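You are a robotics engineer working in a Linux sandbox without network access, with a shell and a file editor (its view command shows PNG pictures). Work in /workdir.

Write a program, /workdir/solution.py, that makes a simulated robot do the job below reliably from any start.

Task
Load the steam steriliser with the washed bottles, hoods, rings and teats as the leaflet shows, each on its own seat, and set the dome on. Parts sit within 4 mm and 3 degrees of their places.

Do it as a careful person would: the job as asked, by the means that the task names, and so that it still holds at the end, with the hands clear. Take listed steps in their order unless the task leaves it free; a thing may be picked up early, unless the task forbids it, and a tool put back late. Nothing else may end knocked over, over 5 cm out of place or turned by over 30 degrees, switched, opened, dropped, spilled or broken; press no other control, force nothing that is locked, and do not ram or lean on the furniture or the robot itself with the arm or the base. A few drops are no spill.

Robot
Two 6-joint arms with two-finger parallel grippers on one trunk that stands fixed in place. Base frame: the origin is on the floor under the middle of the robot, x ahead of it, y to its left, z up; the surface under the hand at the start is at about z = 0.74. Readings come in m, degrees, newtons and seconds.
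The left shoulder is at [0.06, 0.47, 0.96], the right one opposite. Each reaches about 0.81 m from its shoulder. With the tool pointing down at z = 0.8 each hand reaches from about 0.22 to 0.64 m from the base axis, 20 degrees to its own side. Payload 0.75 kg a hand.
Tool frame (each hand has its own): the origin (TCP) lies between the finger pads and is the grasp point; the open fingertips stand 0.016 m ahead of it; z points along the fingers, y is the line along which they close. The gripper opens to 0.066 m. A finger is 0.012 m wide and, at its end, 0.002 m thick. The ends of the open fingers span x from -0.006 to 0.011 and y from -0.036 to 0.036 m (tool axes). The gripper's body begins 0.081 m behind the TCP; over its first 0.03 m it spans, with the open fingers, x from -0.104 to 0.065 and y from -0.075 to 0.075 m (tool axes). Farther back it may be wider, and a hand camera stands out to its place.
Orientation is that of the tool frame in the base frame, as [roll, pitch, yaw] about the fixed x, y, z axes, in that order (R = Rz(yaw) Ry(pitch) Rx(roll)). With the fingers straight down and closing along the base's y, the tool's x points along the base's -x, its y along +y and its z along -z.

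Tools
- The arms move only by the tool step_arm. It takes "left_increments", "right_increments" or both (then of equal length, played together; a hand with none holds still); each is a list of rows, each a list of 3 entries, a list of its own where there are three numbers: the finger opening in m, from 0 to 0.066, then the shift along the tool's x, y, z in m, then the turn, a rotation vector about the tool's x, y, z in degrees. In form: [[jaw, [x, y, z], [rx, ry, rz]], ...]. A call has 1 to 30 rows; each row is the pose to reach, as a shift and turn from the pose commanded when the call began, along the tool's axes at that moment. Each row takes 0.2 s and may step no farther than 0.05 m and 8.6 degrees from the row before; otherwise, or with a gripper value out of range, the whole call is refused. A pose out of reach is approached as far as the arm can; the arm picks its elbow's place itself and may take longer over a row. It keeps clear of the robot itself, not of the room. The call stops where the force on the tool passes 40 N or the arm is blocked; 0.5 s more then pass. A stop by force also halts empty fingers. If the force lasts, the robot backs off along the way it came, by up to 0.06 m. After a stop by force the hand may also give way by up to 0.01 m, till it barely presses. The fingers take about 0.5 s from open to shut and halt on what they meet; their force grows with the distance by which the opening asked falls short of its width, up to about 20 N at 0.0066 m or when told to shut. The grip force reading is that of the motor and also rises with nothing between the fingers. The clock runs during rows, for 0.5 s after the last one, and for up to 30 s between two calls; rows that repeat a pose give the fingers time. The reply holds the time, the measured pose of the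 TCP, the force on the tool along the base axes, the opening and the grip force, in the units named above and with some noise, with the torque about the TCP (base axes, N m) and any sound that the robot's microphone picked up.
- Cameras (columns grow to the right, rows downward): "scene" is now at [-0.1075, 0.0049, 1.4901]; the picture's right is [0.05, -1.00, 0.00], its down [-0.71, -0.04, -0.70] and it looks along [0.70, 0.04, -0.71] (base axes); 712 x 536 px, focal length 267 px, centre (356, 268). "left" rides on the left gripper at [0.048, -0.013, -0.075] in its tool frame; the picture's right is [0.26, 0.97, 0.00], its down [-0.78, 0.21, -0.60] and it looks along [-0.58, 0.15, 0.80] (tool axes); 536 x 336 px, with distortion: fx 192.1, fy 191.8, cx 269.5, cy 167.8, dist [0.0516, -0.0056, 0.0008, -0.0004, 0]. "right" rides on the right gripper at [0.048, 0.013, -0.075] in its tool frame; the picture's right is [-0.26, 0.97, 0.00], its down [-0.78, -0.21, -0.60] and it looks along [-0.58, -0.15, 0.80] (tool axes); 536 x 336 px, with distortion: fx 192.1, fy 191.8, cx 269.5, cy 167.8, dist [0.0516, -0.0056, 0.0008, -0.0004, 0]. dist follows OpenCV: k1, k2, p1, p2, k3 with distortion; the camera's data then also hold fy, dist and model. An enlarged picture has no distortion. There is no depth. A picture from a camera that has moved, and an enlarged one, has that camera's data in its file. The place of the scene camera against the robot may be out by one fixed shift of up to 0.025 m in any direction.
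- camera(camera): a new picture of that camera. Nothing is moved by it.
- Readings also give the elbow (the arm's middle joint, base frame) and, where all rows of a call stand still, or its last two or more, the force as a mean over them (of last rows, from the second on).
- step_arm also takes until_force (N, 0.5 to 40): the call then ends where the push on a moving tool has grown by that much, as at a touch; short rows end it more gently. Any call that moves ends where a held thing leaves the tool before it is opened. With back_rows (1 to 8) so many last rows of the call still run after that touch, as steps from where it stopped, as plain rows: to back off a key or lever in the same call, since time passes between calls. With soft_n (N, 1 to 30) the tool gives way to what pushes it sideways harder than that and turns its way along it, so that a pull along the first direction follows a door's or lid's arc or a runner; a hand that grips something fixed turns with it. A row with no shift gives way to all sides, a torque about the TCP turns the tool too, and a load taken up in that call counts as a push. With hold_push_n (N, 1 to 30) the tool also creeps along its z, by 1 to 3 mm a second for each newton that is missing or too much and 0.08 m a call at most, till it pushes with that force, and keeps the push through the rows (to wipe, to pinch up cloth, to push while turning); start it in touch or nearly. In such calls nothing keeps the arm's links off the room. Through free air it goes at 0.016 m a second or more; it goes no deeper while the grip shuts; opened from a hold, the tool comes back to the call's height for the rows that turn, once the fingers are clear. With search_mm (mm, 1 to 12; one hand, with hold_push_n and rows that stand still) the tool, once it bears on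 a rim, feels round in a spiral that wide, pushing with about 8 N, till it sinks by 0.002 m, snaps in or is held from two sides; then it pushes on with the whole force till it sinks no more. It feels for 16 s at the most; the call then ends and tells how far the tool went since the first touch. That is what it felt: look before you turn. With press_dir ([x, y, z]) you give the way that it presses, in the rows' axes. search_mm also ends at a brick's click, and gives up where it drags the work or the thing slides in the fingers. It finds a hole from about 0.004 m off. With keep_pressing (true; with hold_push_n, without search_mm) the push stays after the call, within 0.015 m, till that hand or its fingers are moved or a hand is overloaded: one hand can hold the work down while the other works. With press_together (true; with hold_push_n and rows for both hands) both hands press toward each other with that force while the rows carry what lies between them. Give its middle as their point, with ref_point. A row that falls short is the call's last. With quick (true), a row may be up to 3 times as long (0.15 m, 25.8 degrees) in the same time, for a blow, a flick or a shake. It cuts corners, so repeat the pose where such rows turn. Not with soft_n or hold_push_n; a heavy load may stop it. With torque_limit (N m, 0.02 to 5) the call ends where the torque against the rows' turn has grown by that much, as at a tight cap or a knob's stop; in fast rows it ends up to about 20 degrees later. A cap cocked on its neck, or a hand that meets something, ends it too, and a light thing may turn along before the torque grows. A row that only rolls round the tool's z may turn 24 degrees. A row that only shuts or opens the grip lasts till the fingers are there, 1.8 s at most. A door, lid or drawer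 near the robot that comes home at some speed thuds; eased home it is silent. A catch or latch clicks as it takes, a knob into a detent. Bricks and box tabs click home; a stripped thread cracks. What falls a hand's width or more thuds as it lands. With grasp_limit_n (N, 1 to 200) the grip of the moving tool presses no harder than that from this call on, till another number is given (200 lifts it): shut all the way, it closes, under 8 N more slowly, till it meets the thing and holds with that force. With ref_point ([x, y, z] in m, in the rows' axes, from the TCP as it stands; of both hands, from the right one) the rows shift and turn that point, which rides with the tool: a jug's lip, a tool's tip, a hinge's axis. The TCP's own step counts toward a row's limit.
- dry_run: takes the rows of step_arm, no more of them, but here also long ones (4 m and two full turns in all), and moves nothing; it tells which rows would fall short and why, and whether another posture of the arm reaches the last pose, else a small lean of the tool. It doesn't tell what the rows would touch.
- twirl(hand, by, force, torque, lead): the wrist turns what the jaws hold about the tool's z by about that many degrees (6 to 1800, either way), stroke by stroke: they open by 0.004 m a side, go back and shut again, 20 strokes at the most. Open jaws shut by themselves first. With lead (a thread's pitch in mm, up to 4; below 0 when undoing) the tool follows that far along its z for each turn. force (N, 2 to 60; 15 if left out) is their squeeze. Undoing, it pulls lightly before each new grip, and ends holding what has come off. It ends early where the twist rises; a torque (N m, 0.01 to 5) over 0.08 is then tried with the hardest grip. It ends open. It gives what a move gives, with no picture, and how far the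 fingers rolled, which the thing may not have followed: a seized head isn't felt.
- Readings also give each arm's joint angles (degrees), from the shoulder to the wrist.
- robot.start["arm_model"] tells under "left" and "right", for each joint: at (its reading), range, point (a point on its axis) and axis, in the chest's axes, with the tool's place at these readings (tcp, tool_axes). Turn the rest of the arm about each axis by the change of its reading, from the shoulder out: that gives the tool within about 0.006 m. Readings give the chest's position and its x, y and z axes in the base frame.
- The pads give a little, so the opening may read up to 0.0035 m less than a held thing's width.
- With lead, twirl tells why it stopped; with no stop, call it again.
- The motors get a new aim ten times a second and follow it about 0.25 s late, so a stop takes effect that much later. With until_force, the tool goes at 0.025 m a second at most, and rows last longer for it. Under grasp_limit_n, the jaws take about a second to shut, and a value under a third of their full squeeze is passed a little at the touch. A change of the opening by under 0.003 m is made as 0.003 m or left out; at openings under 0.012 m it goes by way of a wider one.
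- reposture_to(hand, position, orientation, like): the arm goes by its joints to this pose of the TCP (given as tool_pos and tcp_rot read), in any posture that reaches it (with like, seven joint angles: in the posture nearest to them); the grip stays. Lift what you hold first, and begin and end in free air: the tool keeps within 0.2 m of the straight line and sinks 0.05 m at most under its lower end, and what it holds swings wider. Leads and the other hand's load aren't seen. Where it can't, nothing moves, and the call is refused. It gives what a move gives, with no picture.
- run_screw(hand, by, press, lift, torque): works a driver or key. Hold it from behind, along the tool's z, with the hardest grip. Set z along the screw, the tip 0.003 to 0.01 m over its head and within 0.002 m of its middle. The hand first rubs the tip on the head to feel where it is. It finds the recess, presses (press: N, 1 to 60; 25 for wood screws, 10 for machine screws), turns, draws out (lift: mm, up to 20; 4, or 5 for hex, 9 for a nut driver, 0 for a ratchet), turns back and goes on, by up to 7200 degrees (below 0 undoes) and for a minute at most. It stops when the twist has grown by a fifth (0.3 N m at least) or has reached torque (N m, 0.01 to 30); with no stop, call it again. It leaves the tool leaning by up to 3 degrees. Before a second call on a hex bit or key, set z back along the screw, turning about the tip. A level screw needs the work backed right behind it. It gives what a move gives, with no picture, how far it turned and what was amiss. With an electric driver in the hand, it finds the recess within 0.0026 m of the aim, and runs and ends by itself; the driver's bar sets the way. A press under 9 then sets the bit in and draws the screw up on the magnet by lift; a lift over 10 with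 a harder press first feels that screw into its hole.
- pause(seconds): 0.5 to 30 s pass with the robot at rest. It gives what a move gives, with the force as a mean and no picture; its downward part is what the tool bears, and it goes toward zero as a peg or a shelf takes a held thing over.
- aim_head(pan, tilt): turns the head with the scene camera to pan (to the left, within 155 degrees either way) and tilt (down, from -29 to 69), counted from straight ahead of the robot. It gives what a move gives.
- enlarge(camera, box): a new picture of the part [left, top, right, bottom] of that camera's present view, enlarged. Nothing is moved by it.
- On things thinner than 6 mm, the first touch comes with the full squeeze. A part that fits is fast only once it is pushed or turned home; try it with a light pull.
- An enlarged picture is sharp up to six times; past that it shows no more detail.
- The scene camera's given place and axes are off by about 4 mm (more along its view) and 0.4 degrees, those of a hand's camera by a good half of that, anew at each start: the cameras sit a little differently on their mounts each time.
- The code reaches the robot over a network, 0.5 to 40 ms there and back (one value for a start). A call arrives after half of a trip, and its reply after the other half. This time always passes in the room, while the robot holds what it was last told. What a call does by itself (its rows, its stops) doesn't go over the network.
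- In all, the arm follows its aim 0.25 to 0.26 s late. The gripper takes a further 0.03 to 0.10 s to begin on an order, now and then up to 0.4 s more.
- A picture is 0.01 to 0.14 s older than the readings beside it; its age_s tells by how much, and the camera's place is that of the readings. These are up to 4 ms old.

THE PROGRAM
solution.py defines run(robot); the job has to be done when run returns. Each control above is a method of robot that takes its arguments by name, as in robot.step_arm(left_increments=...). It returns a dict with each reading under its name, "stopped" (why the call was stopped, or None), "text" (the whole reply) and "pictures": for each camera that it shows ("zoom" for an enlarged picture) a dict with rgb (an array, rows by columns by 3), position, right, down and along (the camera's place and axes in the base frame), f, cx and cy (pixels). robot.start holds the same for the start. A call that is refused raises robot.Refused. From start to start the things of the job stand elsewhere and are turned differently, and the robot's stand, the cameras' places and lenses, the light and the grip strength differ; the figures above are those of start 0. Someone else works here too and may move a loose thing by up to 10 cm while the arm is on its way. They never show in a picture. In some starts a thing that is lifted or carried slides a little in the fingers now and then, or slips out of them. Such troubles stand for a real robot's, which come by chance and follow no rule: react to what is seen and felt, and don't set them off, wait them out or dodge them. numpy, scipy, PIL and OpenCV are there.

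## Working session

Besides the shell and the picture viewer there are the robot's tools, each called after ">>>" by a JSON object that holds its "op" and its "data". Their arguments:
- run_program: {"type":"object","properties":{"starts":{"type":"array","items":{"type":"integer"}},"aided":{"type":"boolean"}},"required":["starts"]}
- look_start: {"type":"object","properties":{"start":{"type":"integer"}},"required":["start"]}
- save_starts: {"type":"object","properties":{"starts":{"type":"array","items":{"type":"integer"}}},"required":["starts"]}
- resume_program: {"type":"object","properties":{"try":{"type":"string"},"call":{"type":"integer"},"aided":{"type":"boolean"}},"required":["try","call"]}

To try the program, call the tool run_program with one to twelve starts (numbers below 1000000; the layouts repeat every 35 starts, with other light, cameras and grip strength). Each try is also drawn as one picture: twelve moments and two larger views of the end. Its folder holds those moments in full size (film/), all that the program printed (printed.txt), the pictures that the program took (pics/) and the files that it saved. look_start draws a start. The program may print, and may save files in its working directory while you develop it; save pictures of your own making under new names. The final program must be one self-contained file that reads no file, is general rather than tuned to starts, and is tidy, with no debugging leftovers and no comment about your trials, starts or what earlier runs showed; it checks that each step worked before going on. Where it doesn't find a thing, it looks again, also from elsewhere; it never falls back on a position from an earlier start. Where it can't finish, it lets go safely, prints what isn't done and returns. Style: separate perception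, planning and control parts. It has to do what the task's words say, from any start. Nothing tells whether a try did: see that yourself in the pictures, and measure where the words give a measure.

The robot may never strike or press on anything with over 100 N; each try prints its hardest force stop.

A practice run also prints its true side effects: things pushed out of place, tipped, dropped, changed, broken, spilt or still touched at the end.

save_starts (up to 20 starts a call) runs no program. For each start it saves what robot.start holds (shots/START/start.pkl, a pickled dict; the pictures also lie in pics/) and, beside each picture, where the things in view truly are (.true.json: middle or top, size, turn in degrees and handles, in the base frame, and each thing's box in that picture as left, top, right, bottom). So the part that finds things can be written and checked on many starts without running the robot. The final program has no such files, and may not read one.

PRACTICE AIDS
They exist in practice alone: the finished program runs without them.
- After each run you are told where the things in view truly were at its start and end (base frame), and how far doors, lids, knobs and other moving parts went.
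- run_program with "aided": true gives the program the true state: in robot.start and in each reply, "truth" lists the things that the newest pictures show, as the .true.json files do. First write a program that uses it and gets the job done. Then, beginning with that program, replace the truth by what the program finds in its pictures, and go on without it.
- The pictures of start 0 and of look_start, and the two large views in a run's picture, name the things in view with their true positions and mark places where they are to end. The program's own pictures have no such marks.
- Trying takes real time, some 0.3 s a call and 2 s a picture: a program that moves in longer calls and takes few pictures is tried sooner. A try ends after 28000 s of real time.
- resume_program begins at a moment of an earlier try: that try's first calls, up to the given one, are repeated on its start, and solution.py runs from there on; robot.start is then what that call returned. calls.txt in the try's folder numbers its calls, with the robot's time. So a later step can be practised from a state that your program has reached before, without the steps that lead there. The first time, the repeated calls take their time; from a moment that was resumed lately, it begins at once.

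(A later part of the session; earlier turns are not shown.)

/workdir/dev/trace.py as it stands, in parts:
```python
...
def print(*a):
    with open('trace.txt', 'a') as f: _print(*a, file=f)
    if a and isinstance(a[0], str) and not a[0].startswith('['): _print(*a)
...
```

>>> {"op": "run_program", "data": {"starts": [82,83,84,85,86,87,88,89]}}

```text
start 82: the program ran to its end; ended at 816 s after 654 calls; force stops 0; side effects: none; picture: runs/031_start82/film.png
truly, at the start (base frame, m): steam steriliser middle [0.376, 0.05, 0.832], turned -90.0 degrees; purple washed hood middle [0.419, 0.462, 0.767], turned -89.0 degrees; purple washed ring middle [0.345, 0.461, 0.754], turned -89.0 degrees; purple washed bottle middle [0.502, 0.388, 0.79], turned 91.0 degrees; amber teat middle [0.277, 0.46, 0.765], turned -89.0 degrees; purple washed hood middle [0.42, 0.388, 0.767], turned -89.0 degrees; purple washed ring middle [0.346, 0.387, 0.754], turned -89.0 degrees; amber teat middle [0.278, 0.386, 0.765], turned -89.0 degrees; purple washed bottle middle [0.501, 0.462, 0.79], turned 91.0 degrees; purple washed bottle middle [0.503, 0.314, 0.79], turned 91.0 degrees; purple washed hood middle [0.421, 0.314, 0.767], turned -89.0 degrees; purple washed ring middle [0.347, 0.313, 0.754], turned -89.0 degrees; upper rack middle [0.296, -0.185, 0.762], turned -90.0 degrees; amber teat middle [0.279, 0.312, 0.765], turned -89.0 degrees; purple washed bottle middle [0.504, 0.24, 0.79], turned 91.0 degrees; purple washed hood middle [0.422, 0.24, 0.767], turned -89.0 degrees
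truly, at the end (base frame, m): steam steriliser middle [0.376, 0.05, 0.832], turned -90.0 degrees; purple washed hood middle [0.377, -0.021, 0.823], turned -10.0 degrees; purple washed ring middle [0.312, 0.051, 0.912], turned -171.0 degrees; purple washed bottle middle [0.325, 0.0, 0.846], turned 131.0 degrees; amber teat middle [0.33, 0.097, 0.925], turned 159.0 degrees; purple washed ring middle [0.374, -0.013, 0.912], turned -170.0 degrees; amber teat middle [0.422, 0.097, 0.925], turned -120.0 degrees; purple washed hood middle [0.306, 0.05, 0.823], turned -32.0 degrees; purple washed ring middle [0.439, 0.051, 0.912], turned -90.0 degrees; upper rack middle [0.376, 0.051, 0.921], turned -90.0 degrees; amber teat middle [0.329, 0.005, 0.925], turned -100.0 degrees; purple washed bottle middle [0.326, 0.1, 0.846], turned 91.0 degrees; purple washed hood middle [0.377, 0.121, 0.823], turned -119.0 degrees; steriliser dome middle [0.376, 0.05, 0.893], turned -67.0 degrees; purple washed ring middle [0.376, 0.113, 0.912], turned -30.0 degrees; amber teat middle [0.421, 0.005, 0.925], turned -110.0 degrees
The steriliser is loaded and its dome is on.
END [654 816s] real 1028

start 83: the program ran to its end; ended at 856 s after 723 calls; force stops 0; side effects: none; picture: runs/031_start83/film.png
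truly, at the start (base frame, m): steam steriliser middle [0.476, 0.1, 0.832], turned -90.0 degrees; purple washed hood middle [0.511, 0.516, 0.767], turned -90.0 degrees; purple washed ring middle [0.437, 0.516, 0.754], turned -90.0 degrees; purple washed bottle middle [0.593, 0.442, 0.79], turned 90.0 degrees; amber teat middle [0.369, 0.516, 0.765], turned -90.0 degrees; purple washed hood middle [0.511, 0.442, 0.767], turned -90.0 degrees; purple washed ring middle [0.437, 0.442, 0.754], turned -90.0 degrees; amber teat middle [0.369, 0.442, 0.765], turned -90.0 degrees; purple washed bottle middle [0.593, 0.516, 0.79], turned 90.0 degrees; purple washed bottle middle [0.593, 0.368, 0.79], turned 90.0 degrees; purple washed hood middle [0.511, 0.368, 0.767], turned -90.0 degrees; purple washed ring middle [0.437, 0.368, 0.754], turned -90.0 degrees; upper rack middle [0.396, -0.135, 0.762], turned -90.0 degrees; amber teat middle [0.369, 0.368, 0.765], turned -90.0 degrees; purple washed bottle middle [0.593, 0.294, 0.79], turned 90.0 degrees; purple washed hood middle [0.511, 0.294, 0.767], turned -90.0 degrees
truly, at the end (base frame, m): steam steriliser middle [0.476, 0.1, 0.832], turned -90.0 degrees; purple washed ring middle [0.413, 0.101, 0.912], turned -171.0 degrees; amber teat middle [0.429, 0.055, 0.925], turned -118.0 degrees; purple washed hood middle [0.477, 0.029, 0.823], turned -50.0 degrees; purple washed ring middle [0.476, 0.163, 0.912], turned -160.0 degrees; amber teat middle [0.521, 0.147, 0.925], turned -100.0 degrees; purple washed bottle middle [0.425, 0.048, 0.846], turned 140.0 degrees; purple washed ring middle [0.539, 0.1, 0.912], turned -77.0 degrees; upper rack middle [0.475, 0.1, 0.921], turned -90.0 degrees; amber teat middle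 [0.521, 0.054, 0.925], turned -90.0 degrees; purple washed bottle middle [0.425, 0.152, 0.846], turned 90.0 degrees; purple washed hood middle [0.406, 0.1, 0.823], turned -118.0 degrees; steriliser dome middle [0.477, 0.099, 0.893], turned -69.0 degrees; purple washed ring middle [0.475, 0.037, 0.912], turned 39.0 degrees; amber teat middle [0.429, 0.145, 0.925], turned -30.0 degrees; drying tray middle [0.481, 0.405, 0.757], turned -90.0 degrees
Setback: a loose thing is not seen where it was, and may be in the way.
The steriliser is loaded and its dome is on.
END [723 855s] real 1055

start 84: the program ran to its end; ended at 901 s after 760 calls; force stops 0; side effects: none; picture: runs/031_start84/film.png
truly, at the start (base frame, m): steam steriliser middle [0.476, 0.1, 0.832], turned -90.0 degrees; purple washed hood middle [0.511, 0.516, 0.767], turned -90.0 degrees; purple washed ring middle [0.437, 0.516, 0.754], turned -90.0 degrees; purple washed bottle middle [0.593, 0.442, 0.79], turned 90.0 degrees; amber teat middle [0.369, 0.516, 0.765], turned -90.0 degrees; purple washed hood middle [0.511, 0.442, 0.767], turned -90.0 degrees; purple washed ring middle [0.437, 0.442, 0.754], turned -90.0 degrees; amber teat middle [0.369, 0.442, 0.765], turned -90.0 degrees; purple washed bottle middle [0.593, 0.516, 0.79], turned 90.0 degrees; purple washed bottle middle [0.593, 0.368, 0.79], turned 90.0 degrees; purple washed hood middle [0.511, 0.368, 0.767], turned -90.0 degrees; purple washed ring middle [0.437, 0.368, 0.754], turned -90.0 degrees; upper rack middle [0.393, -0.124, 0.762], turned -89.0 degrees; amber teat middle [0.369, 0.368, 0.765], turned -90.0 degrees; purple washed bottle middle [0.593, 0.294, 0.79], turned 90.0 degrees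; purple washed hood middle [0.511, 0.294, 0.767], turned -90.0 degrees
truly, at the end (base frame, m): steam steriliser middle [0.476, 0.1, 0.832], turned -90.0 degrees; purple washed ring middle [0.413, 0.099, 0.912], turned -161.0 degrees; amber teat middle [0.432, 0.146, 0.925], turned -71.0 degrees; purple washed hood middle [0.477, 0.03, 0.823], turned -50.0 degrees; purple washed ring middle [0.478, 0.162, 0.912], turned -91.0 degrees; amber teat middle [0.429, 0.054, 0.925], turned -100.0 degrees; purple washed bottle middle [0.424, 0.05, 0.846], turned 129.0 degrees; purple washed ring middle [0.476, 0.036, 0.912], turned 29.0 degrees; upper rack middle [0.476, 0.1, 0.921], turned -91.0 degrees; amber teat middle [0.522, 0.146, 0.925], turned -90.0 degrees; purple washed bottle middle [0.425, 0.151, 0.846], turned 90.0 degrees; purple washed hood middle [0.404, 0.101, 0.823], turned -41.0 degrees; steriliser dome middle [0.475, 0.1, 0.893], turned -88.0 degrees; purple washed ring middle [0.539, 0.099, 0.912], turned -81.0 degrees; amber teat middle [0.521, 0.054, 0.925], turned -111.0 degrees
Setback: the dome is not seen to sit where it was put.
The steriliser is loaded and its dome is on.
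END [760 901s] real 1113

start 85: the program ran to its end; ended at 891 s after 697 calls; force stops 0; side effects: none; picture: runs/031_start85/film.png
truly, at the start (base frame, m): steam steriliser middle [0.426, 0.1, 0.832], turned -90.0 degrees; purple washed hood middle [0.461, 0.516, 0.767], turned -90.0 degrees; purple washed ring middle [0.387, 0.516, 0.754], turned -90.0 degrees; purple washed bottle middle [0.543, 0.442, 0.79], turned 90.0 degrees; amber teat middle [0.319, 0.516, 0.765], turned -90.0 degrees; purple washed hood middle [0.461, 0.442, 0.767], turned -90.0 degrees; purple washed ring middle [0.387, 0.442, 0.754], turned -90.0 degrees; amber teat middle [0.319, 0.442, 0.765], turned -90.0 degrees; purple washed bottle middle [0.543, 0.516, 0.79], turned 90.0 degrees; purple washed bottle middle [0.543, 0.368, 0.79], turned 90.0 degrees; purple washed hood middle [0.461, 0.368, 0.767], turned -90.0 degrees; purple washed ring middle [0.387, 0.368, 0.754], turned -90.0 degrees; upper rack middle [0.342, -0.143, 0.762], turned -91.0 degrees; amber teat middle [0.319, 0.368, 0.765], turned -90.0 degrees; purple washed bottle middle [0.543, 0.294, 0.79], turned 90.0 degrees; purple washed hood middle [0.461, 0.294, 0.767], turned -90.0 degrees
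truly, at the end (base frame, m): steam steriliser middle [0.426, 0.1, 0.832], turned -90.0 degrees; purple washed hood middle [0.427, 0.028, 0.823], turned -12.0 degrees; purple washed ring middle [0.423, 0.163, 0.912], turned -97.0 degrees; purple washed bottle middle [0.374, 0.049, 0.846], turned 130.0 degrees; amber teat middle [0.379, 0.145, 0.925], turned -70.0 degrees; purple washed ring middle [0.363, 0.099, 0.912], turned -99.0 degrees; amber teat middle [0.47, 0.148, 0.925], turned -119.0 degrees; purple washed hood middle [0.356, 0.1, 0.823], turned -50.0 degrees; purple washed ring middle [0.425, 0.037, 0.912], turned -88.0 degrees; upper rack middle [0.425, 0.101, 0.921], turned -89.0 degrees; amber teat middle [0.379, 0.054, 0.925], turned -79.0 degrees; purple washed bottle middle [0.374, 0.151, 0.846], turned 80.0 degrees; steriliser dome middle [0.427, 0.1, 0.893], turned -53.0 degrees; purple washed ring middle [0.489, 0.102, 0.912], turned -90.0 degrees; amber teat middle [0.472, 0.056, 0.925], turned -101.0 degrees; cooktop dial middle [-0.031, 0.809, 0.887], turned to 210.0 degrees (shut 210.0, open 0.0)
truly, parts that move: cooktop dial turns from 210 (shut) to 0 (open) degrees: 210 at the start, 210 to 210 on the way, 210 at the end
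Setback: the left arm was stopped: stopped in row 7 (left hand): the held thing left the tool; the commanded pose is now the measured one.
The steriliser is loaded and its dome is on.
NOTE 277 stopped in row 7 (left hand): the held thing left the tool; the commanded pose is now the measured one []
END [697 890s] real 1056

start 86: the program ran to its end; ended at 793 s after 647 calls; force stops 0; side effects: none; picture: runs/031_start86/film.png
truly, at the start (base frame, m): steam steriliser middle [0.426, 0.05, 0.832], turned -90.0 degrees; purple washed hood middle [0.461, 0.466, 0.767], turned -90.0 degrees; purple washed ring middle [0.393, 0.488, 0.754], turned 8.0 degrees; purple washed bottle middle [0.543, 0.392, 0.79], turned 90.0 degrees; amber teat middle [0.319, 0.466, 0.765], turned -90.0 degrees; purple washed hood middle [0.461, 0.392, 0.767], turned -90.0 degrees; purple washed ring middle [0.387, 0.392, 0.754], turned -90.0 degrees; amber teat middle [0.319, 0.392, 0.765], turned -90.0 degrees; purple washed bottle middle [0.543, 0.466, 0.79], turned 90.0 degrees; purple washed bottle middle [0.543, 0.318, 0.79], turned 90.0 degrees; purple washed hood middle [0.461, 0.318, 0.767], turned -90.0 degrees; purple washed ring middle [0.387, 0.318, 0.754], turned -90.0 degrees; upper rack middle [0.342, -0.196, 0.762], turned -88.0 degrees; amber teat middle [0.319, 0.318, 0.765], turned -90.0 degrees; purple washed bottle middle [0.543, 0.244, 0.79], turned 90.0 degrees; purple washed hood middle [0.461, 0.244, 0.767], turned -90.0 degrees
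truly, at the end (base frame, m): steam steriliser middle [0.426, 0.05, 0.832], turned -90.0 degrees; purple washed hood middle [0.427, -0.021, 0.823], turned -43.0 degrees; purple washed ring middle [0.426, 0.113, 0.912], turned -121.0 degrees; purple washed bottle middle [0.374, -0.001, 0.846], turned 121.0 degrees; amber teat middle [0.38, 0.095, 0.925], turned -60.0 degrees; purple washed ring middle [0.362, 0.05, 0.912], turned 159.0 degrees; amber teat middle [0.471, 0.097, 0.925], turned -122.0 degrees; purple washed hood middle [0.355, 0.049, 0.823], turned -26.0 degrees; purple washed ring middle [0.425, -0.012, 0.912], turned 30.0 degrees; upper rack middle [0.426, 0.05, 0.921], turned -90.0 degrees; amber teat middle [0.471, 0.005, 0.925], turned 160.0 degrees; purple washed bottle middle [0.376, 0.101, 0.846], turned 91.0 degrees; steriliser dome middle [0.426, 0.05, 0.893], turned -89.0 degrees; purple washed ring middle [0.488, 0.049, 0.912], turned -90.0 degrees; amber teat middle [0.379, 0.005, 0.925], turned -60.0 degrees; drying tray middle [0.431, 0.355, 0.757], turned -90.0 degrees
The steriliser is loaded and its dome is on.
END [647 793s] real 977

start 87: the program ran to its end; ended at 812 s after 639 calls; force stops 0; side effects: none; picture: runs/031_start87/film.png
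truly, at the start (base frame, m): steam steriliser middle [0.376, 0.05, 0.832], turned -90.0 degrees; purple washed hood middle [0.417, 0.468, 0.767], turned -87.0 degrees; purple washed ring middle [0.343, 0.463, 0.754], turned -87.0 degrees; purple washed bottle middle [0.503, 0.398, 0.79], turned 93.0 degrees; amber teat middle [0.275, 0.46, 0.765], turned -87.0 degrees; purple washed hood middle [0.421, 0.394, 0.767], turned -87.0 degrees; purple washed ring middle [0.347, 0.39, 0.754], turned -87.0 degrees; amber teat middle [0.279, 0.386, 0.765], turned -87.0 degrees; purple washed bottle middle [0.498, 0.472, 0.79], turned 93.0 degrees; purple washed bottle middle [0.507, 0.324, 0.79], turned 93.0 degrees; purple washed hood middle [0.425, 0.32, 0.767], turned -87.0 degrees; purple washed ring middle [0.351, 0.316, 0.754], turned -87.0 degrees; upper rack middle [0.296, -0.185, 0.762], turned -90.0 degrees; amber teat middle [0.283, 0.312, 0.765], turned -87.0 degrees; purple washed bottle middle [0.511, 0.251, 0.79], turned 93.0 degrees; purple washed hood middle [0.429, 0.246, 0.767], turned -87.0 degrees
truly, at the end (base frame, m): steam steriliser middle [0.376, 0.05, 0.832], turned -90.0 degrees; purple washed hood middle [0.377, -0.021, 0.823], turned -8.0 degrees; purple washed ring middle [0.313, 0.049, 0.912], turned -166.0 degrees; purple washed bottle middle [0.325, -0.001, 0.846], turned 123.0 degrees; amber teat middle [0.329, 0.097, 0.925], turned 163.0 degrees; purple washed ring middle [0.378, -0.013, 0.912], turned -168.0 degrees; amber teat middle [0.42, 0.097, 0.925], turned -117.0 degrees; purple washed hood middle [0.306, 0.049, 0.823], turned -118.0 degrees; purple washed ring middle [0.439, 0.051, 0.912], turned -87.0 degrees; upper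 rack middle [0.376, 0.051, 0.921], turned -89.0 degrees; amber teat middle [0.422, 0.005, 0.925], turned -127.0 degrees; purple washed bottle middle [0.325, 0.101, 0.846], turned 92.0 degrees; purple washed hood middle [0.374, 0.122, 0.823], turned -118.0 degrees; steriliser dome middle [0.376, 0.05, 0.893], turned -69.0 degrees; purple washed ring middle [0.374, 0.113, 0.912], turned -26.0 degrees; amber teat middle [0.33, 0.003, 0.925], turned -117.0 degrees
Setback: a loose thing is not seen where it was, and may be in the way.
The steriliser is loaded and its dome is on.
END [639 812s] real 994

start 88: the program ran to its end; ended at 817 s after 657 calls; force stops 0; side effects: none; picture: runs/031_start88/film.png
truly, at the start (base frame, m): steam steriliser middle [0.376, 0.1, 0.832], turned -90.0 degrees; purple washed hood middle [0.421, 0.512, 0.767], turned -90.0 degrees; purple washed ring middle [0.347, 0.513, 0.754], turned -90.0 degrees; purple washed bottle middle [0.502, 0.438, 0.79], turned 90.0 degrees; amber teat middle [0.279, 0.513, 0.765], turned -90.0 degrees; purple washed hood middle [0.42, 0.438, 0.767], turned -90.0 degrees; purple washed ring middle [0.346, 0.439, 0.754], turned -90.0 degrees; amber teat middle [0.278, 0.439, 0.765], turned -90.0 degrees; purple washed bottle middle [0.503, 0.512, 0.79], turned 90.0 degrees; purple washed bottle middle [0.502, 0.364, 0.79], turned 90.0 degrees; purple washed hood middle [0.42, 0.364, 0.767], turned -90.0 degrees; purple washed ring middle [0.346, 0.365, 0.754], turned -90.0 degrees; upper rack middle [0.296, -0.147, 0.762], turned -90.0 degrees; amber teat middle [0.278, 0.365, 0.765], turned -90.0 degrees; purple washed bottle middle [0.501, 0.29, 0.79], turned 90.0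 degrees; purple washed hood middle [0.419, 0.29, 0.767], turned -90.0 degrees
truly, at the end (base frame, m): steam steriliser middle [0.376, 0.1, 0.832], turned -90.0 degrees; purple washed ring middle [0.314, 0.102, 0.912], turned -172.0 degrees; purple washed bottle middle [0.324, 0.049, 0.846], turned 126.0 degrees; amber teat middle [0.33, 0.146, 0.925], turned -73.0 degrees; purple washed hood middle [0.375, 0.029, 0.823], turned 179.0 degrees; purple washed ring middle [0.374, 0.037, 0.912], turned -81.0 degrees; amber teat middle [0.422, 0.147, 0.925], turned -121.0 degrees; purple washed ring middle [0.438, 0.098, 0.912], turned -95.0 degrees; upper rack middle [0.376, 0.1, 0.921], turned -91.0 degrees; amber teat middle [0.328, 0.055, 0.925], turned -109.0 degrees; purple washed bottle middle [0.325, 0.15, 0.846], turned 79.0 degrees; purple washed hood middle [0.305, 0.101, 0.823], turned -63.0 degrees; steriliser dome middle [0.376, 0.101, 0.893], turned -80.0 degrees; purple washed ring middle [0.377, 0.164, 0.912], turned -31.0 degrees; amber teat middle [0.421, 0.054, 0.925], turned -122.0 degrees; drying tray middle [0.39, 0.402, 0.757], turned -90.0 degrees
Setback: a loose thing is not seen where it was, and may be in the way.
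Setback: the left arm was stopped: stopped in row 4 (left hand): the held thing left the tool; the commanded pose is now the measured one.
Setback: the ring is not seen to sit where it was put.
The steriliser is loaded and its dome is on.
NOTE 103 stopped in row 4 (left hand): the held thing left the tool; the commanded pose is now the measured one []
END [657 817s] real 1002

start 89: the program ran to its end; ended at 900 s after 753 calls; force stops 0; side effects: none; picture: runs/031_start89/film.png
truly, at the start (base frame, m): steam steriliser middle [0.426, 0.15, 0.832], turned -90.0 degrees; purple washed hood middle [0.461, 0.569, 0.767], turned 12.0 degrees; purple washed ring middle [0.394, 0.561, 0.754], turned -92.0 degrees; purple washed bottle middle [0.548, 0.482, 0.79], turned 88.0 degrees; amber teat middle [0.326, 0.563, 0.765], turned -92.0 degrees; purple washed hood middle [0.466, 0.485, 0.767], turned -92.0 degrees; purple washed ring middle [0.392, 0.487, 0.754], turned -92.0 degrees; amber teat middle [0.324, 0.489, 0.765], turned -92.0 degrees; purple washed bottle middle [0.55, 0.556, 0.79], turned 88.0 degrees; purple washed bottle middle [0.545, 0.408, 0.79], turned 88.0 degrees; purple washed hood middle [0.463, 0.411, 0.767], turned -92.0 degrees; purple washed ring middle [0.389, 0.413, 0.754], turned -92.0 degrees; upper rack middle [0.336, -0.077, 0.762], turned -89.0 degrees; amber teat middle [0.321, 0.415, 0.765], turned -92.0 degrees; purple washed bottle middle [0.543, 0.334, 0.79], turned 88.0 degrees; purple washed hood middle [0.461, 0.337, 0.767], turned -92.0 degrees
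truly, at the end (base frame, m): steam steriliser middle [0.427, 0.15, 0.832], turned -90.0 degrees; purple washed hood middle [0.357, 0.151, 0.823], turned -38.0 degrees; purple washed ring middle [0.428, 0.214, 0.912], turned -103.0 degrees; purple washed bottle middle [0.376, 0.2, 0.846], turned 68.0 degrees; amber teat middle [0.382, 0.197, 0.925], turned -83.0 degrees; purple washed ring middle [0.49, 0.148, 0.912], turned -94.0 degrees; amber teat middle [0.472, 0.103, 0.925], turned -63.0 degrees; purple washed bottle middle [0.376, 0.101, 0.846], turned 47.0 degrees; purple washed hood middle [0.428, 0.078, 0.823], turned 18.0 degrees; purple washed ring middle [0.425, 0.088, 0.912], turned -84.0 degrees; upper rack middle [0.427, 0.15, 0.921], turned -92.0 degrees; amber teat middle [0.473, 0.195, 0.925], turned -123.0 degrees; steriliser dome middle [0.427, 0.15, 0.893], turned -66.0 degrees; purple washed ring middle [0.364, 0.151, 0.912], turned -102.0 degrees; amber teat middle [0.38, 0.106, 0.925], turned -117.0 degrees; drying tray middle [0.434, 0.449, 0.757], turned -92.0 degrees
Setback: a loose thing is not seen where it was, and may be in the way.
The steriliser is loaded and its dome is on.
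END [753 899s] real 1162
```

```bash
cd /workdir && grep -B14 -A22 "^\[277 .*SETBACK" runs/031_start85/trace.txt | cut -c1-190; echo; grep -B16 -A14 "^\[103 .*SETBACK" runs/031_start88/trace.txt | cut -c1-190; python3 - <<'E'
import pickle
for r,n in (('85',277),('88',103)):
    L,st=pickle.load(open(f'runs/031_start{r}/log.pkl','rb'))
    last=None
    for e in L:
        if e[0]=='call' and e[2]=='step_arm':
            if e[1]==n:
                for x in (last,e): print(x[1],{k:x[4][k] for k in ('clock','left_tool_pos','left_tcp_rot','left_wrist_force','left_opening','left_finger_force')},[l for l in x[4]['text'].splitlines() if 'heard' in l])
                print([[round(x*1000) for x in r[1]]+[round(x) for x in r[2]] for r in e[3]['left_increments']][:9])
            last=e
E
```

```text
[263 362s] SURVEY 20 ste 0.82/0.82 0.4|tra 0.86/0.66 0.1|dom 0.95/0.95 0.0|rac 0.81/0.81 0.0|rin 0.94/0.94 0.0|rin 0.94/0.94 0.0|rin 0.95/0.95 0.0|rin 0.92/0.92 0.1|tea 0.82/0.87 0.2|tea 0.7
[263 362s] PICK rack left tilt 37 yaws -91 -90 (0.352 -0.153 0.740) -> (0.437 0.090 0.898)
[265 373s]   travel l True sigma 1.5 left (-0.5 0.5 -92.4 -0.2 0.7 -0.0)
[266 373s]   orient l True sup 0.95 n 109 chi 0.3 (0.2 -0.0 -0.1 -0.0 0.0 0.0) sd (0.9 0.9 1.0 0.2 0.2 0.2)
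[267 375s]   travel l True sigma 1.3 left (1.1 -0.2 -47.0 -0.0 0.4 0.2)
[268 375s]   orient l True sup 0.97 n 83 chi 0.3 (0.1 0.0 -0.0 -0.0 -0.0 0.0) sd (0.9 0.8 0.9 0.2 0.2 0.2)
[268 375s]   refit rack   True sup 0.78 n 434 chi 0.6 (0.2 0.2 -0.5 0.0 0.0 -0.0) sd (0.1 0.1 0.2 0.1)
[269 377s]   travel l True sigma 1.5 left (-1.4 0.1 -32.2 -0.0 -0.1 -0.0)
[270 377s]   orient l True sup 0.96 n 95 chi 0.4 (0.2 0.0 -0.3 -0.1 -0.0 0.0) sd (0.9 0.8 0.7 0.2 0.1 0.2)
[271 378s]   bring 1 calls, z 75.2 left (-1.4 0.2 0.1 0.0 -0.0 -0.2) F [6.1, -8.9, -3.2] jaw 36.0
[274 382s]   bring 3 calls, z 43.2 left (-0.5 0.1 0.1 -0.1 -0.2 -0.4) F [1.3, -2.6, -4.5] jaw 36.0
[275 382s]   orient l True sup 0.96 n 48 chi 0.6 (0.1 -0.1 0.2 -0.0 -0.0 -0.0) sd (1.0 0.8 0.6 0.2 0.1 0.2)
[275 382s]   refit rack   True sup 0.77 n 292 chi 0.3 (0.1 -0.4 0.1 0.0 0.0 0.0) sd (0.1 0.1 0.1 0.1)
[276 384s]   jaw 0 {'grasp_limit_n': 200} -> 0.0231 32.0
[277 386s] SETBACK the left arm was stopped: stopped in row 7 (left hand): the held thing left the tool; the commanded pose is now the measured one
Setback: the left arm was stopped: stopped in row 7 (left hand): the held thing left the tool; the commanded pose is now the measured one.
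[278 388s]   jaw 0.0358 {} -> 0.036 0.0
[280 397s]   travel l True sigma 1.8 left (-1.2 -0.2 10.0 3.0 0.2 0.7)
[286 397s] SURVEY 20 ste 0.81/0.82 0.0|tra 0.87/0.67 0.1|dom 0.96/0.96 0.0|rin 0.92/0.94 0.0|rin 0.92/0.92 0.1|rin 0.95/0.95 0.0|rin 0.92/0.92 0.0|tea 0.88/0.87 0.1|tea 0.81/0.86 0.0|tea 0.8
[286 397s] PICK rack left tilt 37 yaws -91 -90 (0.353 -0.153 0.740) -> (0.437 0.090 0.898)
[288 408s]   travel l True sigma 1.2 left (14.5 10.4 -104.4 1.4 0.5 0.1)
[289 408s]   orient l True sup 0.94 n 129 chi 0.4 (-0.2 0.2 -0.3 -0.0 0.0 0.0) sd (0.8 0.8 0.9 0.2 0.1 0.2)
[290 410s]   travel l True sigma 1.1 left (12.1 8.0 -58.2 0.5 0.2 1.1)
[291 410s]   orient l True sup 0.95 n 100 chi 0.3 (0.1 -0.1 -0.0 -0.0 -0.0 -0.0) sd (0.8 0.8 0.9 0.2 0.1 0.2)
[291 410s]   refit rack   True sup 0.75 n 419 chi 0.4 (-0.2 0.3 -0.3 0.0 0.0 -0.0) sd (0.1 0.1 0.2 0.1)
[292 413s]   travel l True sigma 1.3 left (2.7 0.4 -31.3 -0.1 0.0 0.0)
[293 413s]   orient l True sup 0.95 n 92 chi 0.4 (0.1 -0.2 -0.3 -0.0 0.0 -0.0) sd (0.9 0.8 0.7 0.2 0.1 0.2)
[295 415s]   bring 2 calls, z 74.5 left (-1.4 -0.6 -1.4 -0.1 0.9 0.5) F [8.0, -12.6, -2.9] jaw 36.0
[296 417s]   bring 1 calls, z 43.4 left (0.6 -0.3 0.3 -0.2 -0.2 0.0) F [-5.5, 9.1, 2.0] jaw 36.0
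[297 417s]   orient l True sup 0.98 n 49 chi 0.3 (0.2 -0.1 -0.2 -0.0 0.0 0.0) sd (0.9 0.8 0.6 0.2 0.1 0.2)
[297 417s]   refit rack   True sup 0.78 n 295 chi 0.7 (0.6 -0.7 -0.2 0.0 0.0 0.0) sd (0.1 0.1 0.1 0.1)
[298 418s]   bring 1 calls, z 43.2 left (-0.6 -0.4 0.3 -0.3 0.4 0.3) F [-5.0, 9.5, 3.1] jaw 36.0
[299 419s]   jaw 0 {'grasp_limit_n': 200} -> 0.0231 32.1
[301 422s]   orient l True sup 0.90 n 75 chi 0.8 (0.2 0.1 0.1 -0.0 -0.1 0.0) sd (0.9 0.8 0.6 0.2 0.1 0.2)
[301 422s]   inhand rack True  sup 0.78 chi 0.8 (-0.5 0.2 0.4 -0.2 -0.1 -0.0) sup 0.78 chi 0.1 (-0.5 0.2 0.4 -0.2 -0.1 -0.0) n 355 sq 1.000
[302 422s]   carrier ste 0.86/0.87 0.1 (0.1 0.0 0.0 0.0 0.0 0.0)
[303 427s]   travel l True sigma 1.1 left (1.7 -0.4 -37.0 0.6 -0.2 -0.1)

[88 132s]   travel l True sigma 0.8 left (0.6 1.1 -23.9 0.3 -0.1 0.3)
[89 132s]   orient l True sup 0.87 n 400 chi 0.4 (0.0 0.0 -0.1 0.0 -0.1 0.0) sd (0.2 0.2 0.1 0.1 0.1 0.1)
[89 132s]   refit hood   True sup 0.77 n 34 chi 0.0 (0.0 0.1 -0.0 0.0 0.0 0.0) sd (0.4 0.5 0.7)
[90 134s]   travel l True sigma 3.0 left (0.3 0.3 -46.6 -0.4 -0.0 0.1)
[91 134s]   orient l True sup 0.87 n 238 chi 0.9 (0.6 -0.1 -0.5 -0.0 -0.2 -0.2) sd (0.3 0.3 0.1 0.1 0.1 0.1)
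[92 135s]   bring 1 calls, z 83.9 left (-0.0 0.6 0.2 0.0 0.1 -0.2) F [0.6, -0.9, 2.3] jaw 61.0
[94 138s]   bring 2 calls, z 37.7 left (1.2 0.9 0.5 0.0 -0.4 0.1) F [-3.3, 1.1, 2.2] jaw 61.0
[95 138s]   orient l True sup 0.88 n 142 chi 1.5 (-0.6 0.3 0.2 0.3 0.1 0.2) sd (0.1 0.3 0.1 0.1 0.1 0.1)
[95 138s]   refit hood   True sup 0.81 n 34 chi 0.3 (0.1 0.1 0.3 0.0 0.0 0.0) sd (0.3 0.4 0.4)
[96 139s]   bring 1 calls, z 38.0 left (-0.6 0.5 -0.5 -0.2 0.3 0.0) F [-1.4, 0.6, 2.1] jaw 61.0
[97 142s]   jaw 0 {'grasp_limit_n': 10} -> 0.0481 8.7
[99 143s]   orient l True sup 0.81 n 136 chi 0.4 (-0.1 -0.2 -0.0 0.0 0.0 -0.0) sd (0.1 0.2 0.1 0.1 0.1 0.1)
[99 143s]   inhand hood True  sup 0.88 chi 1.1 (-0.5 0.4 -0.3 -0.3 0.4 0.2) sup 0.88 chi 0.3 (-0.4 0.3 0.2 0.1 1.2 -0.1) n 42 sq 1.000
[100 143s]   carrier ste 0.88/0.88 0.0 (0.0 -0.0 0.0 0.0 0.0 0.0)
[101 149s]   travel l True sigma 2.4 left (0.6 -4.7 -134.3 -1.3 -0.0 0.1)
[102 149s]   carrier ste 0.87/0.87 0.3 (-0.2 -0.1 0.0 0.0 0.0 0.0)
[103 151s] SETBACK the left arm was stopped: stopped in row 4 (left hand): the held thing left the tool; the commanded pose is now the measured one
Setback: the left arm was stopped: stopped in row 4 (left hand): the held thing left the tool; the commanded pose is now the measured one.
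[104 152s]   jaw 0.061 {} -> 0.0613 0.0
[105 158s]   travel l True sigma 2.1 left (-1.4 -0.5 4.9 2.0 -0.1 0.4)
[113 158s] SURVEY 20 ste 0.83/0.83 0.0|tra 0.90/0.78 0.2|dom 0.94/0.94 0.0|rac 0.76/0.77 0.0|rin 0.96/0.96 0.0|rin 0.94/0.95 0.0|rin 0.93/0.92 0.0|rin 0.94/0.94 0.0|tea 0.66/0.69 0.0|tea 0.7
[113 158s] PICK hood left tilt 37 yaws -30 -90 (0.457 0.489 0.744) -> (0.385 0.164 0.800)
[114 164s]   travel l True sigma 1.2 left (-2.9 6.5 -50.1 0.7 0.2 0.2)
[115 164s]   orient l True sup 0.84 n 322 chi 0.8 (0.1 0.4 -0.0 -0.1 0.0 -0.1) sd (0.3 0.3 0.2 0.1 0.1 0.1)
[116 166s]   travel l True sigma 0.8 left (-2.7 4.2 -27.2 0.0 0.1 0.5)
[117 166s]   orient l True sup 0.80 n 296 chi 0.4 (-0.1 -0.2 0.0 0.0 0.0 0.0) sd (0.2 0.2 0.2 0.1 0.1 0.1)
[117 166s]   refit hood   True sup 0.80 n 35 chi 0.1 (-0.1 0.1 0.0 0.0 0.0 0.0) sd (0.5 0.3 0.8)
[118 168s]   travel l True sigma 1.4 left (-0.2 2.9 -82.3 -0.0 -0.2 0.6)
[119 168s]   orient l True sup 0.84 n 252 chi 0.8 (0.1 0.3 0.1 -0.2 -0.1 0.0) sd (0.4 0.2 0.2 0.1 0.2 0.1)
[120 169s]   bring 1 calls, z 120.1 left (0.5 0.7 -0.1 0.1 0.0 0.3) F [5.2, 2.8, -2.5] jaw 61.3
[123 174s]   bring 3 calls, z 37.7 left (1.0 0.9 1.1 -0.2 0.1 0.3) F [0.0, 0.3, 0.9] jaw 61.3
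276 {'clock': 383.6, 'left_tool_pos': [0.3459, -0.1345, 0.7802], 'left_tcp_rot': [-177.5, 35.6, 90.9], 'left_wrist_force': [4.9, -7.7, 0.3], 'left_opening': 0.0231, 'left_finger_force': 32.0} []
277 {'clock': 386.1, 'left_tool_pos': [0.3462, -0.1345, 0.8145], 'left_tcp_rot': [-177.9, 35.6, 90.5], 'left_wrist_force': [0.3, 0.7, 0.9], 'left_opening': 0.0, 'left_finger_force': 25.3} []
[[-2, 1, -2, 0, 0, 0], [0, -1, -4, 0, 0, 0], [-4, -1, -9, 0, 0, 0], [-9, -1, -16, 0, 0, 0], [-13, -2, -21, 0, 0, 0], [-20, 0, -26, 0, 0, 0], [-21, 0, -28, 0, 0, 0], [-21, 0, -28, 0, 0, 0]]
101 {'clock': 148.8, 'left_tool_pos': [0.2981, 0.1096, 0.9665], 'left_tcp_rot': [-179.4, 34.8, -177.3], 'left_wrist_force': [-1.1, 5.7, -1.0], 'left_opening': 0.0481, 'left_finger_force': 8.7} []
103 {'clock': 150.6, 'left_tool_pos': [0.2986, 0.106, 0.9367], 'left_tcp_rot': [-178.0, 35.0, -176.1], 'left_wrist_force': [0.9, -1.5, 2.1], 'left_opening': 0.0284, 'left_finger_force': 0.0} ['heard: thud']
[[3, 1, 4, 0, 0, 0], [8, 1, 11, 0, 0, 0], [15, 1, 22, 0, 0, 0], [25, 0, 37, 0, 0, 0], [32, 0, 47, 0, -1, -1], [37, 0, 55, 1, -1, -1], [40, 0, 58, 1, -1, -1], [40, 0, 58, 1, -1, -1]]
```

```bash
cd /workdir && ls && ls runs | tail -20 && wc -l src/*.py && cat dev/ev.sh
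```

```text
dev
old
pics
runs
shots
solution.py
src
start0
028_start72
028_start73
028_start74
028_start75
029_start76
029_start77
029_start78
029_start79
030_start77
030_start79
030_start80
030_start81
031_start82
031_start83
031_start84
031_start85
031_start86
031_start87
031_start88
031_start89
   18 src/00_head.py
  117 src/10_geometry.py
  158 src/20_outline.py
  202 src/25_things.py
  201 src/27_robot.py
  224 src/30_fitting.py
  224 src/40_seeing.py
  204 src/50_planning.py
  136 src/60_control.py
  230 src/70_job.py
 1714 total
for d in runs/$1_start*; do echo "== $d"; grep -E "SETBACK|SLID|REPLANNED|LOWER|NOTE|END|Traceback|ASKEW" $d/trace.txt | cut -c1-${2:-170}; done
```

```bash
cd /workdir && cat src/70_job.py
```

```text
# =====================================================================================
# The job
# =====================================================================================

PARKED = {"left": pose([0.25, 0.55, 1.1], DOWN), "right": pose([0.25, -0.5, 1.1], DOWN)}
LEEWAY = 0.1        # how far someone else may move a thing while a hand is on its way
MOST_IDLE_ROUNDS = 8


def has_slid(local, planned):
    """Whether a thing sits in the hand so differently that the hand's way has to be planned again."""
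    step = difference(inverse(local), inverse(planned))
    return norm(step[:3]) > 5 * MM or norm(step[3:]) > 5


class Job:
    def __init__(self, robot):
        self.room = Room()
        self.arms = [Arm(robot, side) for side in SIDES]
        self.eyes = Eyes(robot, self.arms, self.room)
        self.planner = Planner(self.arms, self.room)

    def travel(self, arm, goal, leeway=0.0):
        """Go by a clear way to a pose over the goal; tells whether the reach allowed that."""
        margin = TRAVEL_MARGIN + 2 * max(arm.uncertainty(arm.tool.place), arm.uncertainty(goal))
        for sink in (0, max(arm.tool.position[2] - goal[2, 3], 0)):
            path, whole = self.planner.route(arm, raised(arm.tool.place, -sink), goal, margin,
                                             arm.held, arm.held and inverse(arm.held.local), leeway=leeway)
            if whole:
                break
        arm.follow(path, FAST)
        return whole

    def park(self, arm):
        if miss(arm.tool.place, PARKED[arm.side])[0] > 50:
            self.travel(arm, PARKED[arm.side], LEEWAY)

    def look_round(self, arm, unsure):
        """Take a hand picture; an empty hand, which is to go down among loose things, stops if one of them has gone."""
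        picture = self.eyes.look(arm, unsure)
        if self.eyes.strays and not arm.held:
            raise Setback("a loose thing is not seen where it was, and may be in the way")
        return picture

    def approach(self, arm, goal, unsure=None):
        """Come to hover over the goal, with looks on the way until the hand's place is sure.

        A thing that may have been moved serves as a landmark only where the others are not enough.
        """
        for attempt in range(6):
            arrived = self.travel(arm, goal)
            picture = self.look_round(arm, unsure if attempt < 2 else None)
            if arrived and arm.uncertainty(goal) < 3 * MM:
                return picture
        if not arm.held:
            arm.forget_calibration()
        raise Setback(f"the {arm.side} hand could not get its bearings")

    def take_bearings(self, arm, kind):
        """Look from one place after another until it is known where the hand truly is."""
        for lookout in self.planner.lookouts(arm, kind):
            if arm.calibration.lost:
                self.travel(arm, lookout, LEEWAY)
                self.eyes.look(arm)

    def rehearse(self, move):
        """Get the hand's bearings at the goal while it is empty, as a wide load will block its camera's view."""
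        goal = move.goal @ move.grip
        if move.thing.kind.count == 1 and move.arm.uncertainty(goal) > 1.6 * MM:
            self.approach(move.arm, goal @ pose([0, 0, -60 * MM]))
            self.approach(move.arm, goal)

    def pick(self, move):
        arm, thing = move.arm, move.thing

        def sight(picture, shift):
            if not self.eyes.refit(thing, picture, standing_doubt(thing, shift)):
                raise Setback(f"the {thing.kind.name} is not where it was")

        self.room.relabel(thing, move.start)
        viewpoint = self.planner.viewpoint(move)
        self.travel(arm, viewpoint, LEEWAY)
        self.look_round(arm, thing)
        sight(self.approach(arm, viewpoint, thing), 3)
        self.approach(arm, thing.place @ move.grip, thing)
        above = max(arm.tool.position[2] - (thing.place @ move.grip)[2, 3], 0)
        arm.bring(arm.tool, raised(thing.place @ move.grip, above), [2, 5, 2, 2])
        arm.bring(arm.tool, thing.place @ move.grip, [1.5, 1.5, 1.5, 2])
        sight(self.eyes.look(arm, thing), 1.5)
        if np.any(miss(arm.tool.place, thing.place @ move.grip) > [1.3, 1.5, 1.5, 2]):
            arm.bring(arm.tool, thing.place @ move.grip, [1.3, 1.5, 1.5, 2])
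        arm.grasp(thing)
        arm.follow([raised(arm.tool.place, (thing.kind.handling.lift + 5) * MM)])
        self.check_grip(arm, self.eyes.look(arm))

    def check_grip(self, arm, picture):
        if not (arm.feels(arm.held.kind) and self.eyes.see_in_hand(arm, picture)):
            raise Setback(f"the {arm.held.kind.name} is not seen in the hand")

    def line_up(self, arm, goal, sideways):
        """Bring the held thing to a pose, and correct until the pictures show it there; False if it rises in the fingers."""
        tolerances = np.array([sideways, 1.5, 1.2, 2])
        for _ in range(4):
            arm.bring(arm.held, goal, tolerances * 0.7)
            before = arm.held.position[2]
            self.check_grip(arm, self.eyes.look(arm))
            if arm.held.position[2] > before + 5 * MM:
                return False
            if np.all(miss(arm.held.place, goal) < tolerances):
                break
        return np.all(miss(arm.held.place, goal) < 2 * tolerances)

    def lower(self, arm, goal):
        """Bring the held thing down to its goal by stages; tells whether it got there."""
        arm.bring(arm.held, at_height(goal, arm.held.position[2]), [2, 5, 2, 2])
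        stages = arm.held.kind.handling.stages
        return all(self.line_up(arm, raised(goal, height * MM), sideways) for height, sideways in stages)

    def kept_up(self, move, carrier):
        """The move, with its goal following what a new look shows of the seat's carrier."""
        goal = inverse(carrier.place) @ move.goal
        if not self.eyes.confirm(carrier, self.eyes.close_up(carrier)):
            self.eyes.survey()      # the way back must not be planned round its old place
            raise Setback(f"the {carrier.kind.name} is not where it was")
        return move._replace(goal=carrier.place @ goal)

    def come_over(self, move, carrier):
        """Take the held thing well over its goal; tells the move as it stands after looks at the carrier before and after."""
        move = self.kept_up(move, carrier)
        self.travel(move.arm, move.goal @ move.grip, LEEWAY)
        return self.kept_up(move, carrier)

    def carry(self, move):
        """Bring the held thing to its goal, which is turned and approached anew whenever it has slid; tells that goal."""
        arm, grip, goal = move.arm, inverse(move.grip), move.goal
        for _ in range(4):
            if has_slid(arm.held.local, grip):
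                grip, goal = arm.held.local, self.planner.turned_for_grip(arm, goal)
                if goal is None:
                    break
            self.check_grip(arm, self.approach(arm, goal @ inverse(arm.held.local)))
            if not has_slid(arm.held.local, grip) and self.lower(arm, goal):
                return goal
        raise Setback(f"the {arm.held.kind.name} does not go to its place in this grip")

    def put(self, arm, goal):
        """Let go of the held thing, and see that it stays at its goal."""
        thing = arm.held
        arm.release()
        thing.local = goal
        pictures = [self.eyes.look(arm, thing)] + ([self.eyes.close_up(thing)] if thing.kind is DOME else [])
        fit = self.eyes.see_at_rest(thing, *pictures)
        if support(fit) > 0.35:
            thing.local = fit.local
        self.room.settle(thing)
        self.travel(arm, arm.tool.place)
        if not (support(fit) > 0.35 and thing.sits_on(goal)):
            raise Setback(f"the {thing.kind.name} is not seen to sit where it was put")

    def put_back(self, arm):
        """Set the held thing down where it was taken from, without relying on the cameras."""
        try:
            self.travel(arm, arm.taken_from @ inverse(arm.held.local), LEEWAY)
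            arm.bring(arm.held, at_height(arm.taken_from, arm.held.position[2]), [2, 5, 2, 2])
            arm.bring(arm.held, raised(arm.taken_from, 1.5 * MM), [2, 1.5, 2, 2], tries=2)
        finally:
            arm.release()

    def stand_back(self):
        """Put back what the hands hold, and take them out of the way."""
        for arm in self.arms:
            if arm.held and arm.feels(arm.held.kind):
                self.put_back(arm)
            elif arm.held:
                self.room.remove(arm.held)
                arm.release()
            self.park(arm)

    def search(self, kind):
        """Look for missing things with the hands' cameras."""
        for arm in self.arms:
            for lookout in self.planner.lookouts(arm, kind):
                if self.eyes.missing(kind):
                    self.travel(arm, lookout, LEEWAY)
                    self.eyes.find(kind, self.eyes.look(arm))
            self.park(arm)

    def do_step(self, kind):
        """Seat all things of one kind; each takes one move, or two if it is handed on."""
        self.search(kind)
        for _ in range(2 * kind.count):
            if not self.room.free_seats(kind):
                return
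            if not self.room.loose(kind):
                raise Setback(f"a {kind.name} is not to be found")
            seat, carrier = self.planner.next_seat(kind)
            move = self.planner.next_move(self.room.loose(kind), seat)
            if move is None:
                raise Setback(f"there is no way to bring a {kind.name} to its seat")
            for arm in self.arms:
                if arm is not move.arm:
                    self.park(arm)
            move.arm.jaw = open_width(kind)
            self.take_bearings(move.arm, kind)
            self.rehearse(move)
            self.pick(move)
            self.put(move.arm, self.carry(self.come_over(move, carrier)))

    def run(self):
        """Work through the leaflet, with a new look after each step or setback; give up after many rounds without headway."""
        idle_rounds, least_left = 0, math.inf
        while idle_rounds < MOST_IDLE_ROUNDS:
            try:
                self.stand_back()
                self.eyes.survey()
                if not self.room.undone():
                    print("The steriliser is loaded and its dome is on.")
                    return
                self.do_step(self.room.undone()[0][0])
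            except Setback as setback:
                print(f"Setback: {setback}.")
            left = sum(count for _, count in self.room.undone())
            idle_rounds, least_left = 0 if left < least_left else idle_rounds + 1, min(left, least_left)
        with contextlib.suppress(Setback):
            self.stand_back()
        print("Not done:", ", ".join(f"{count} x {kind.name}" for kind, count in self.room.undone()))


def run(robot):
    Job(robot).run()
```

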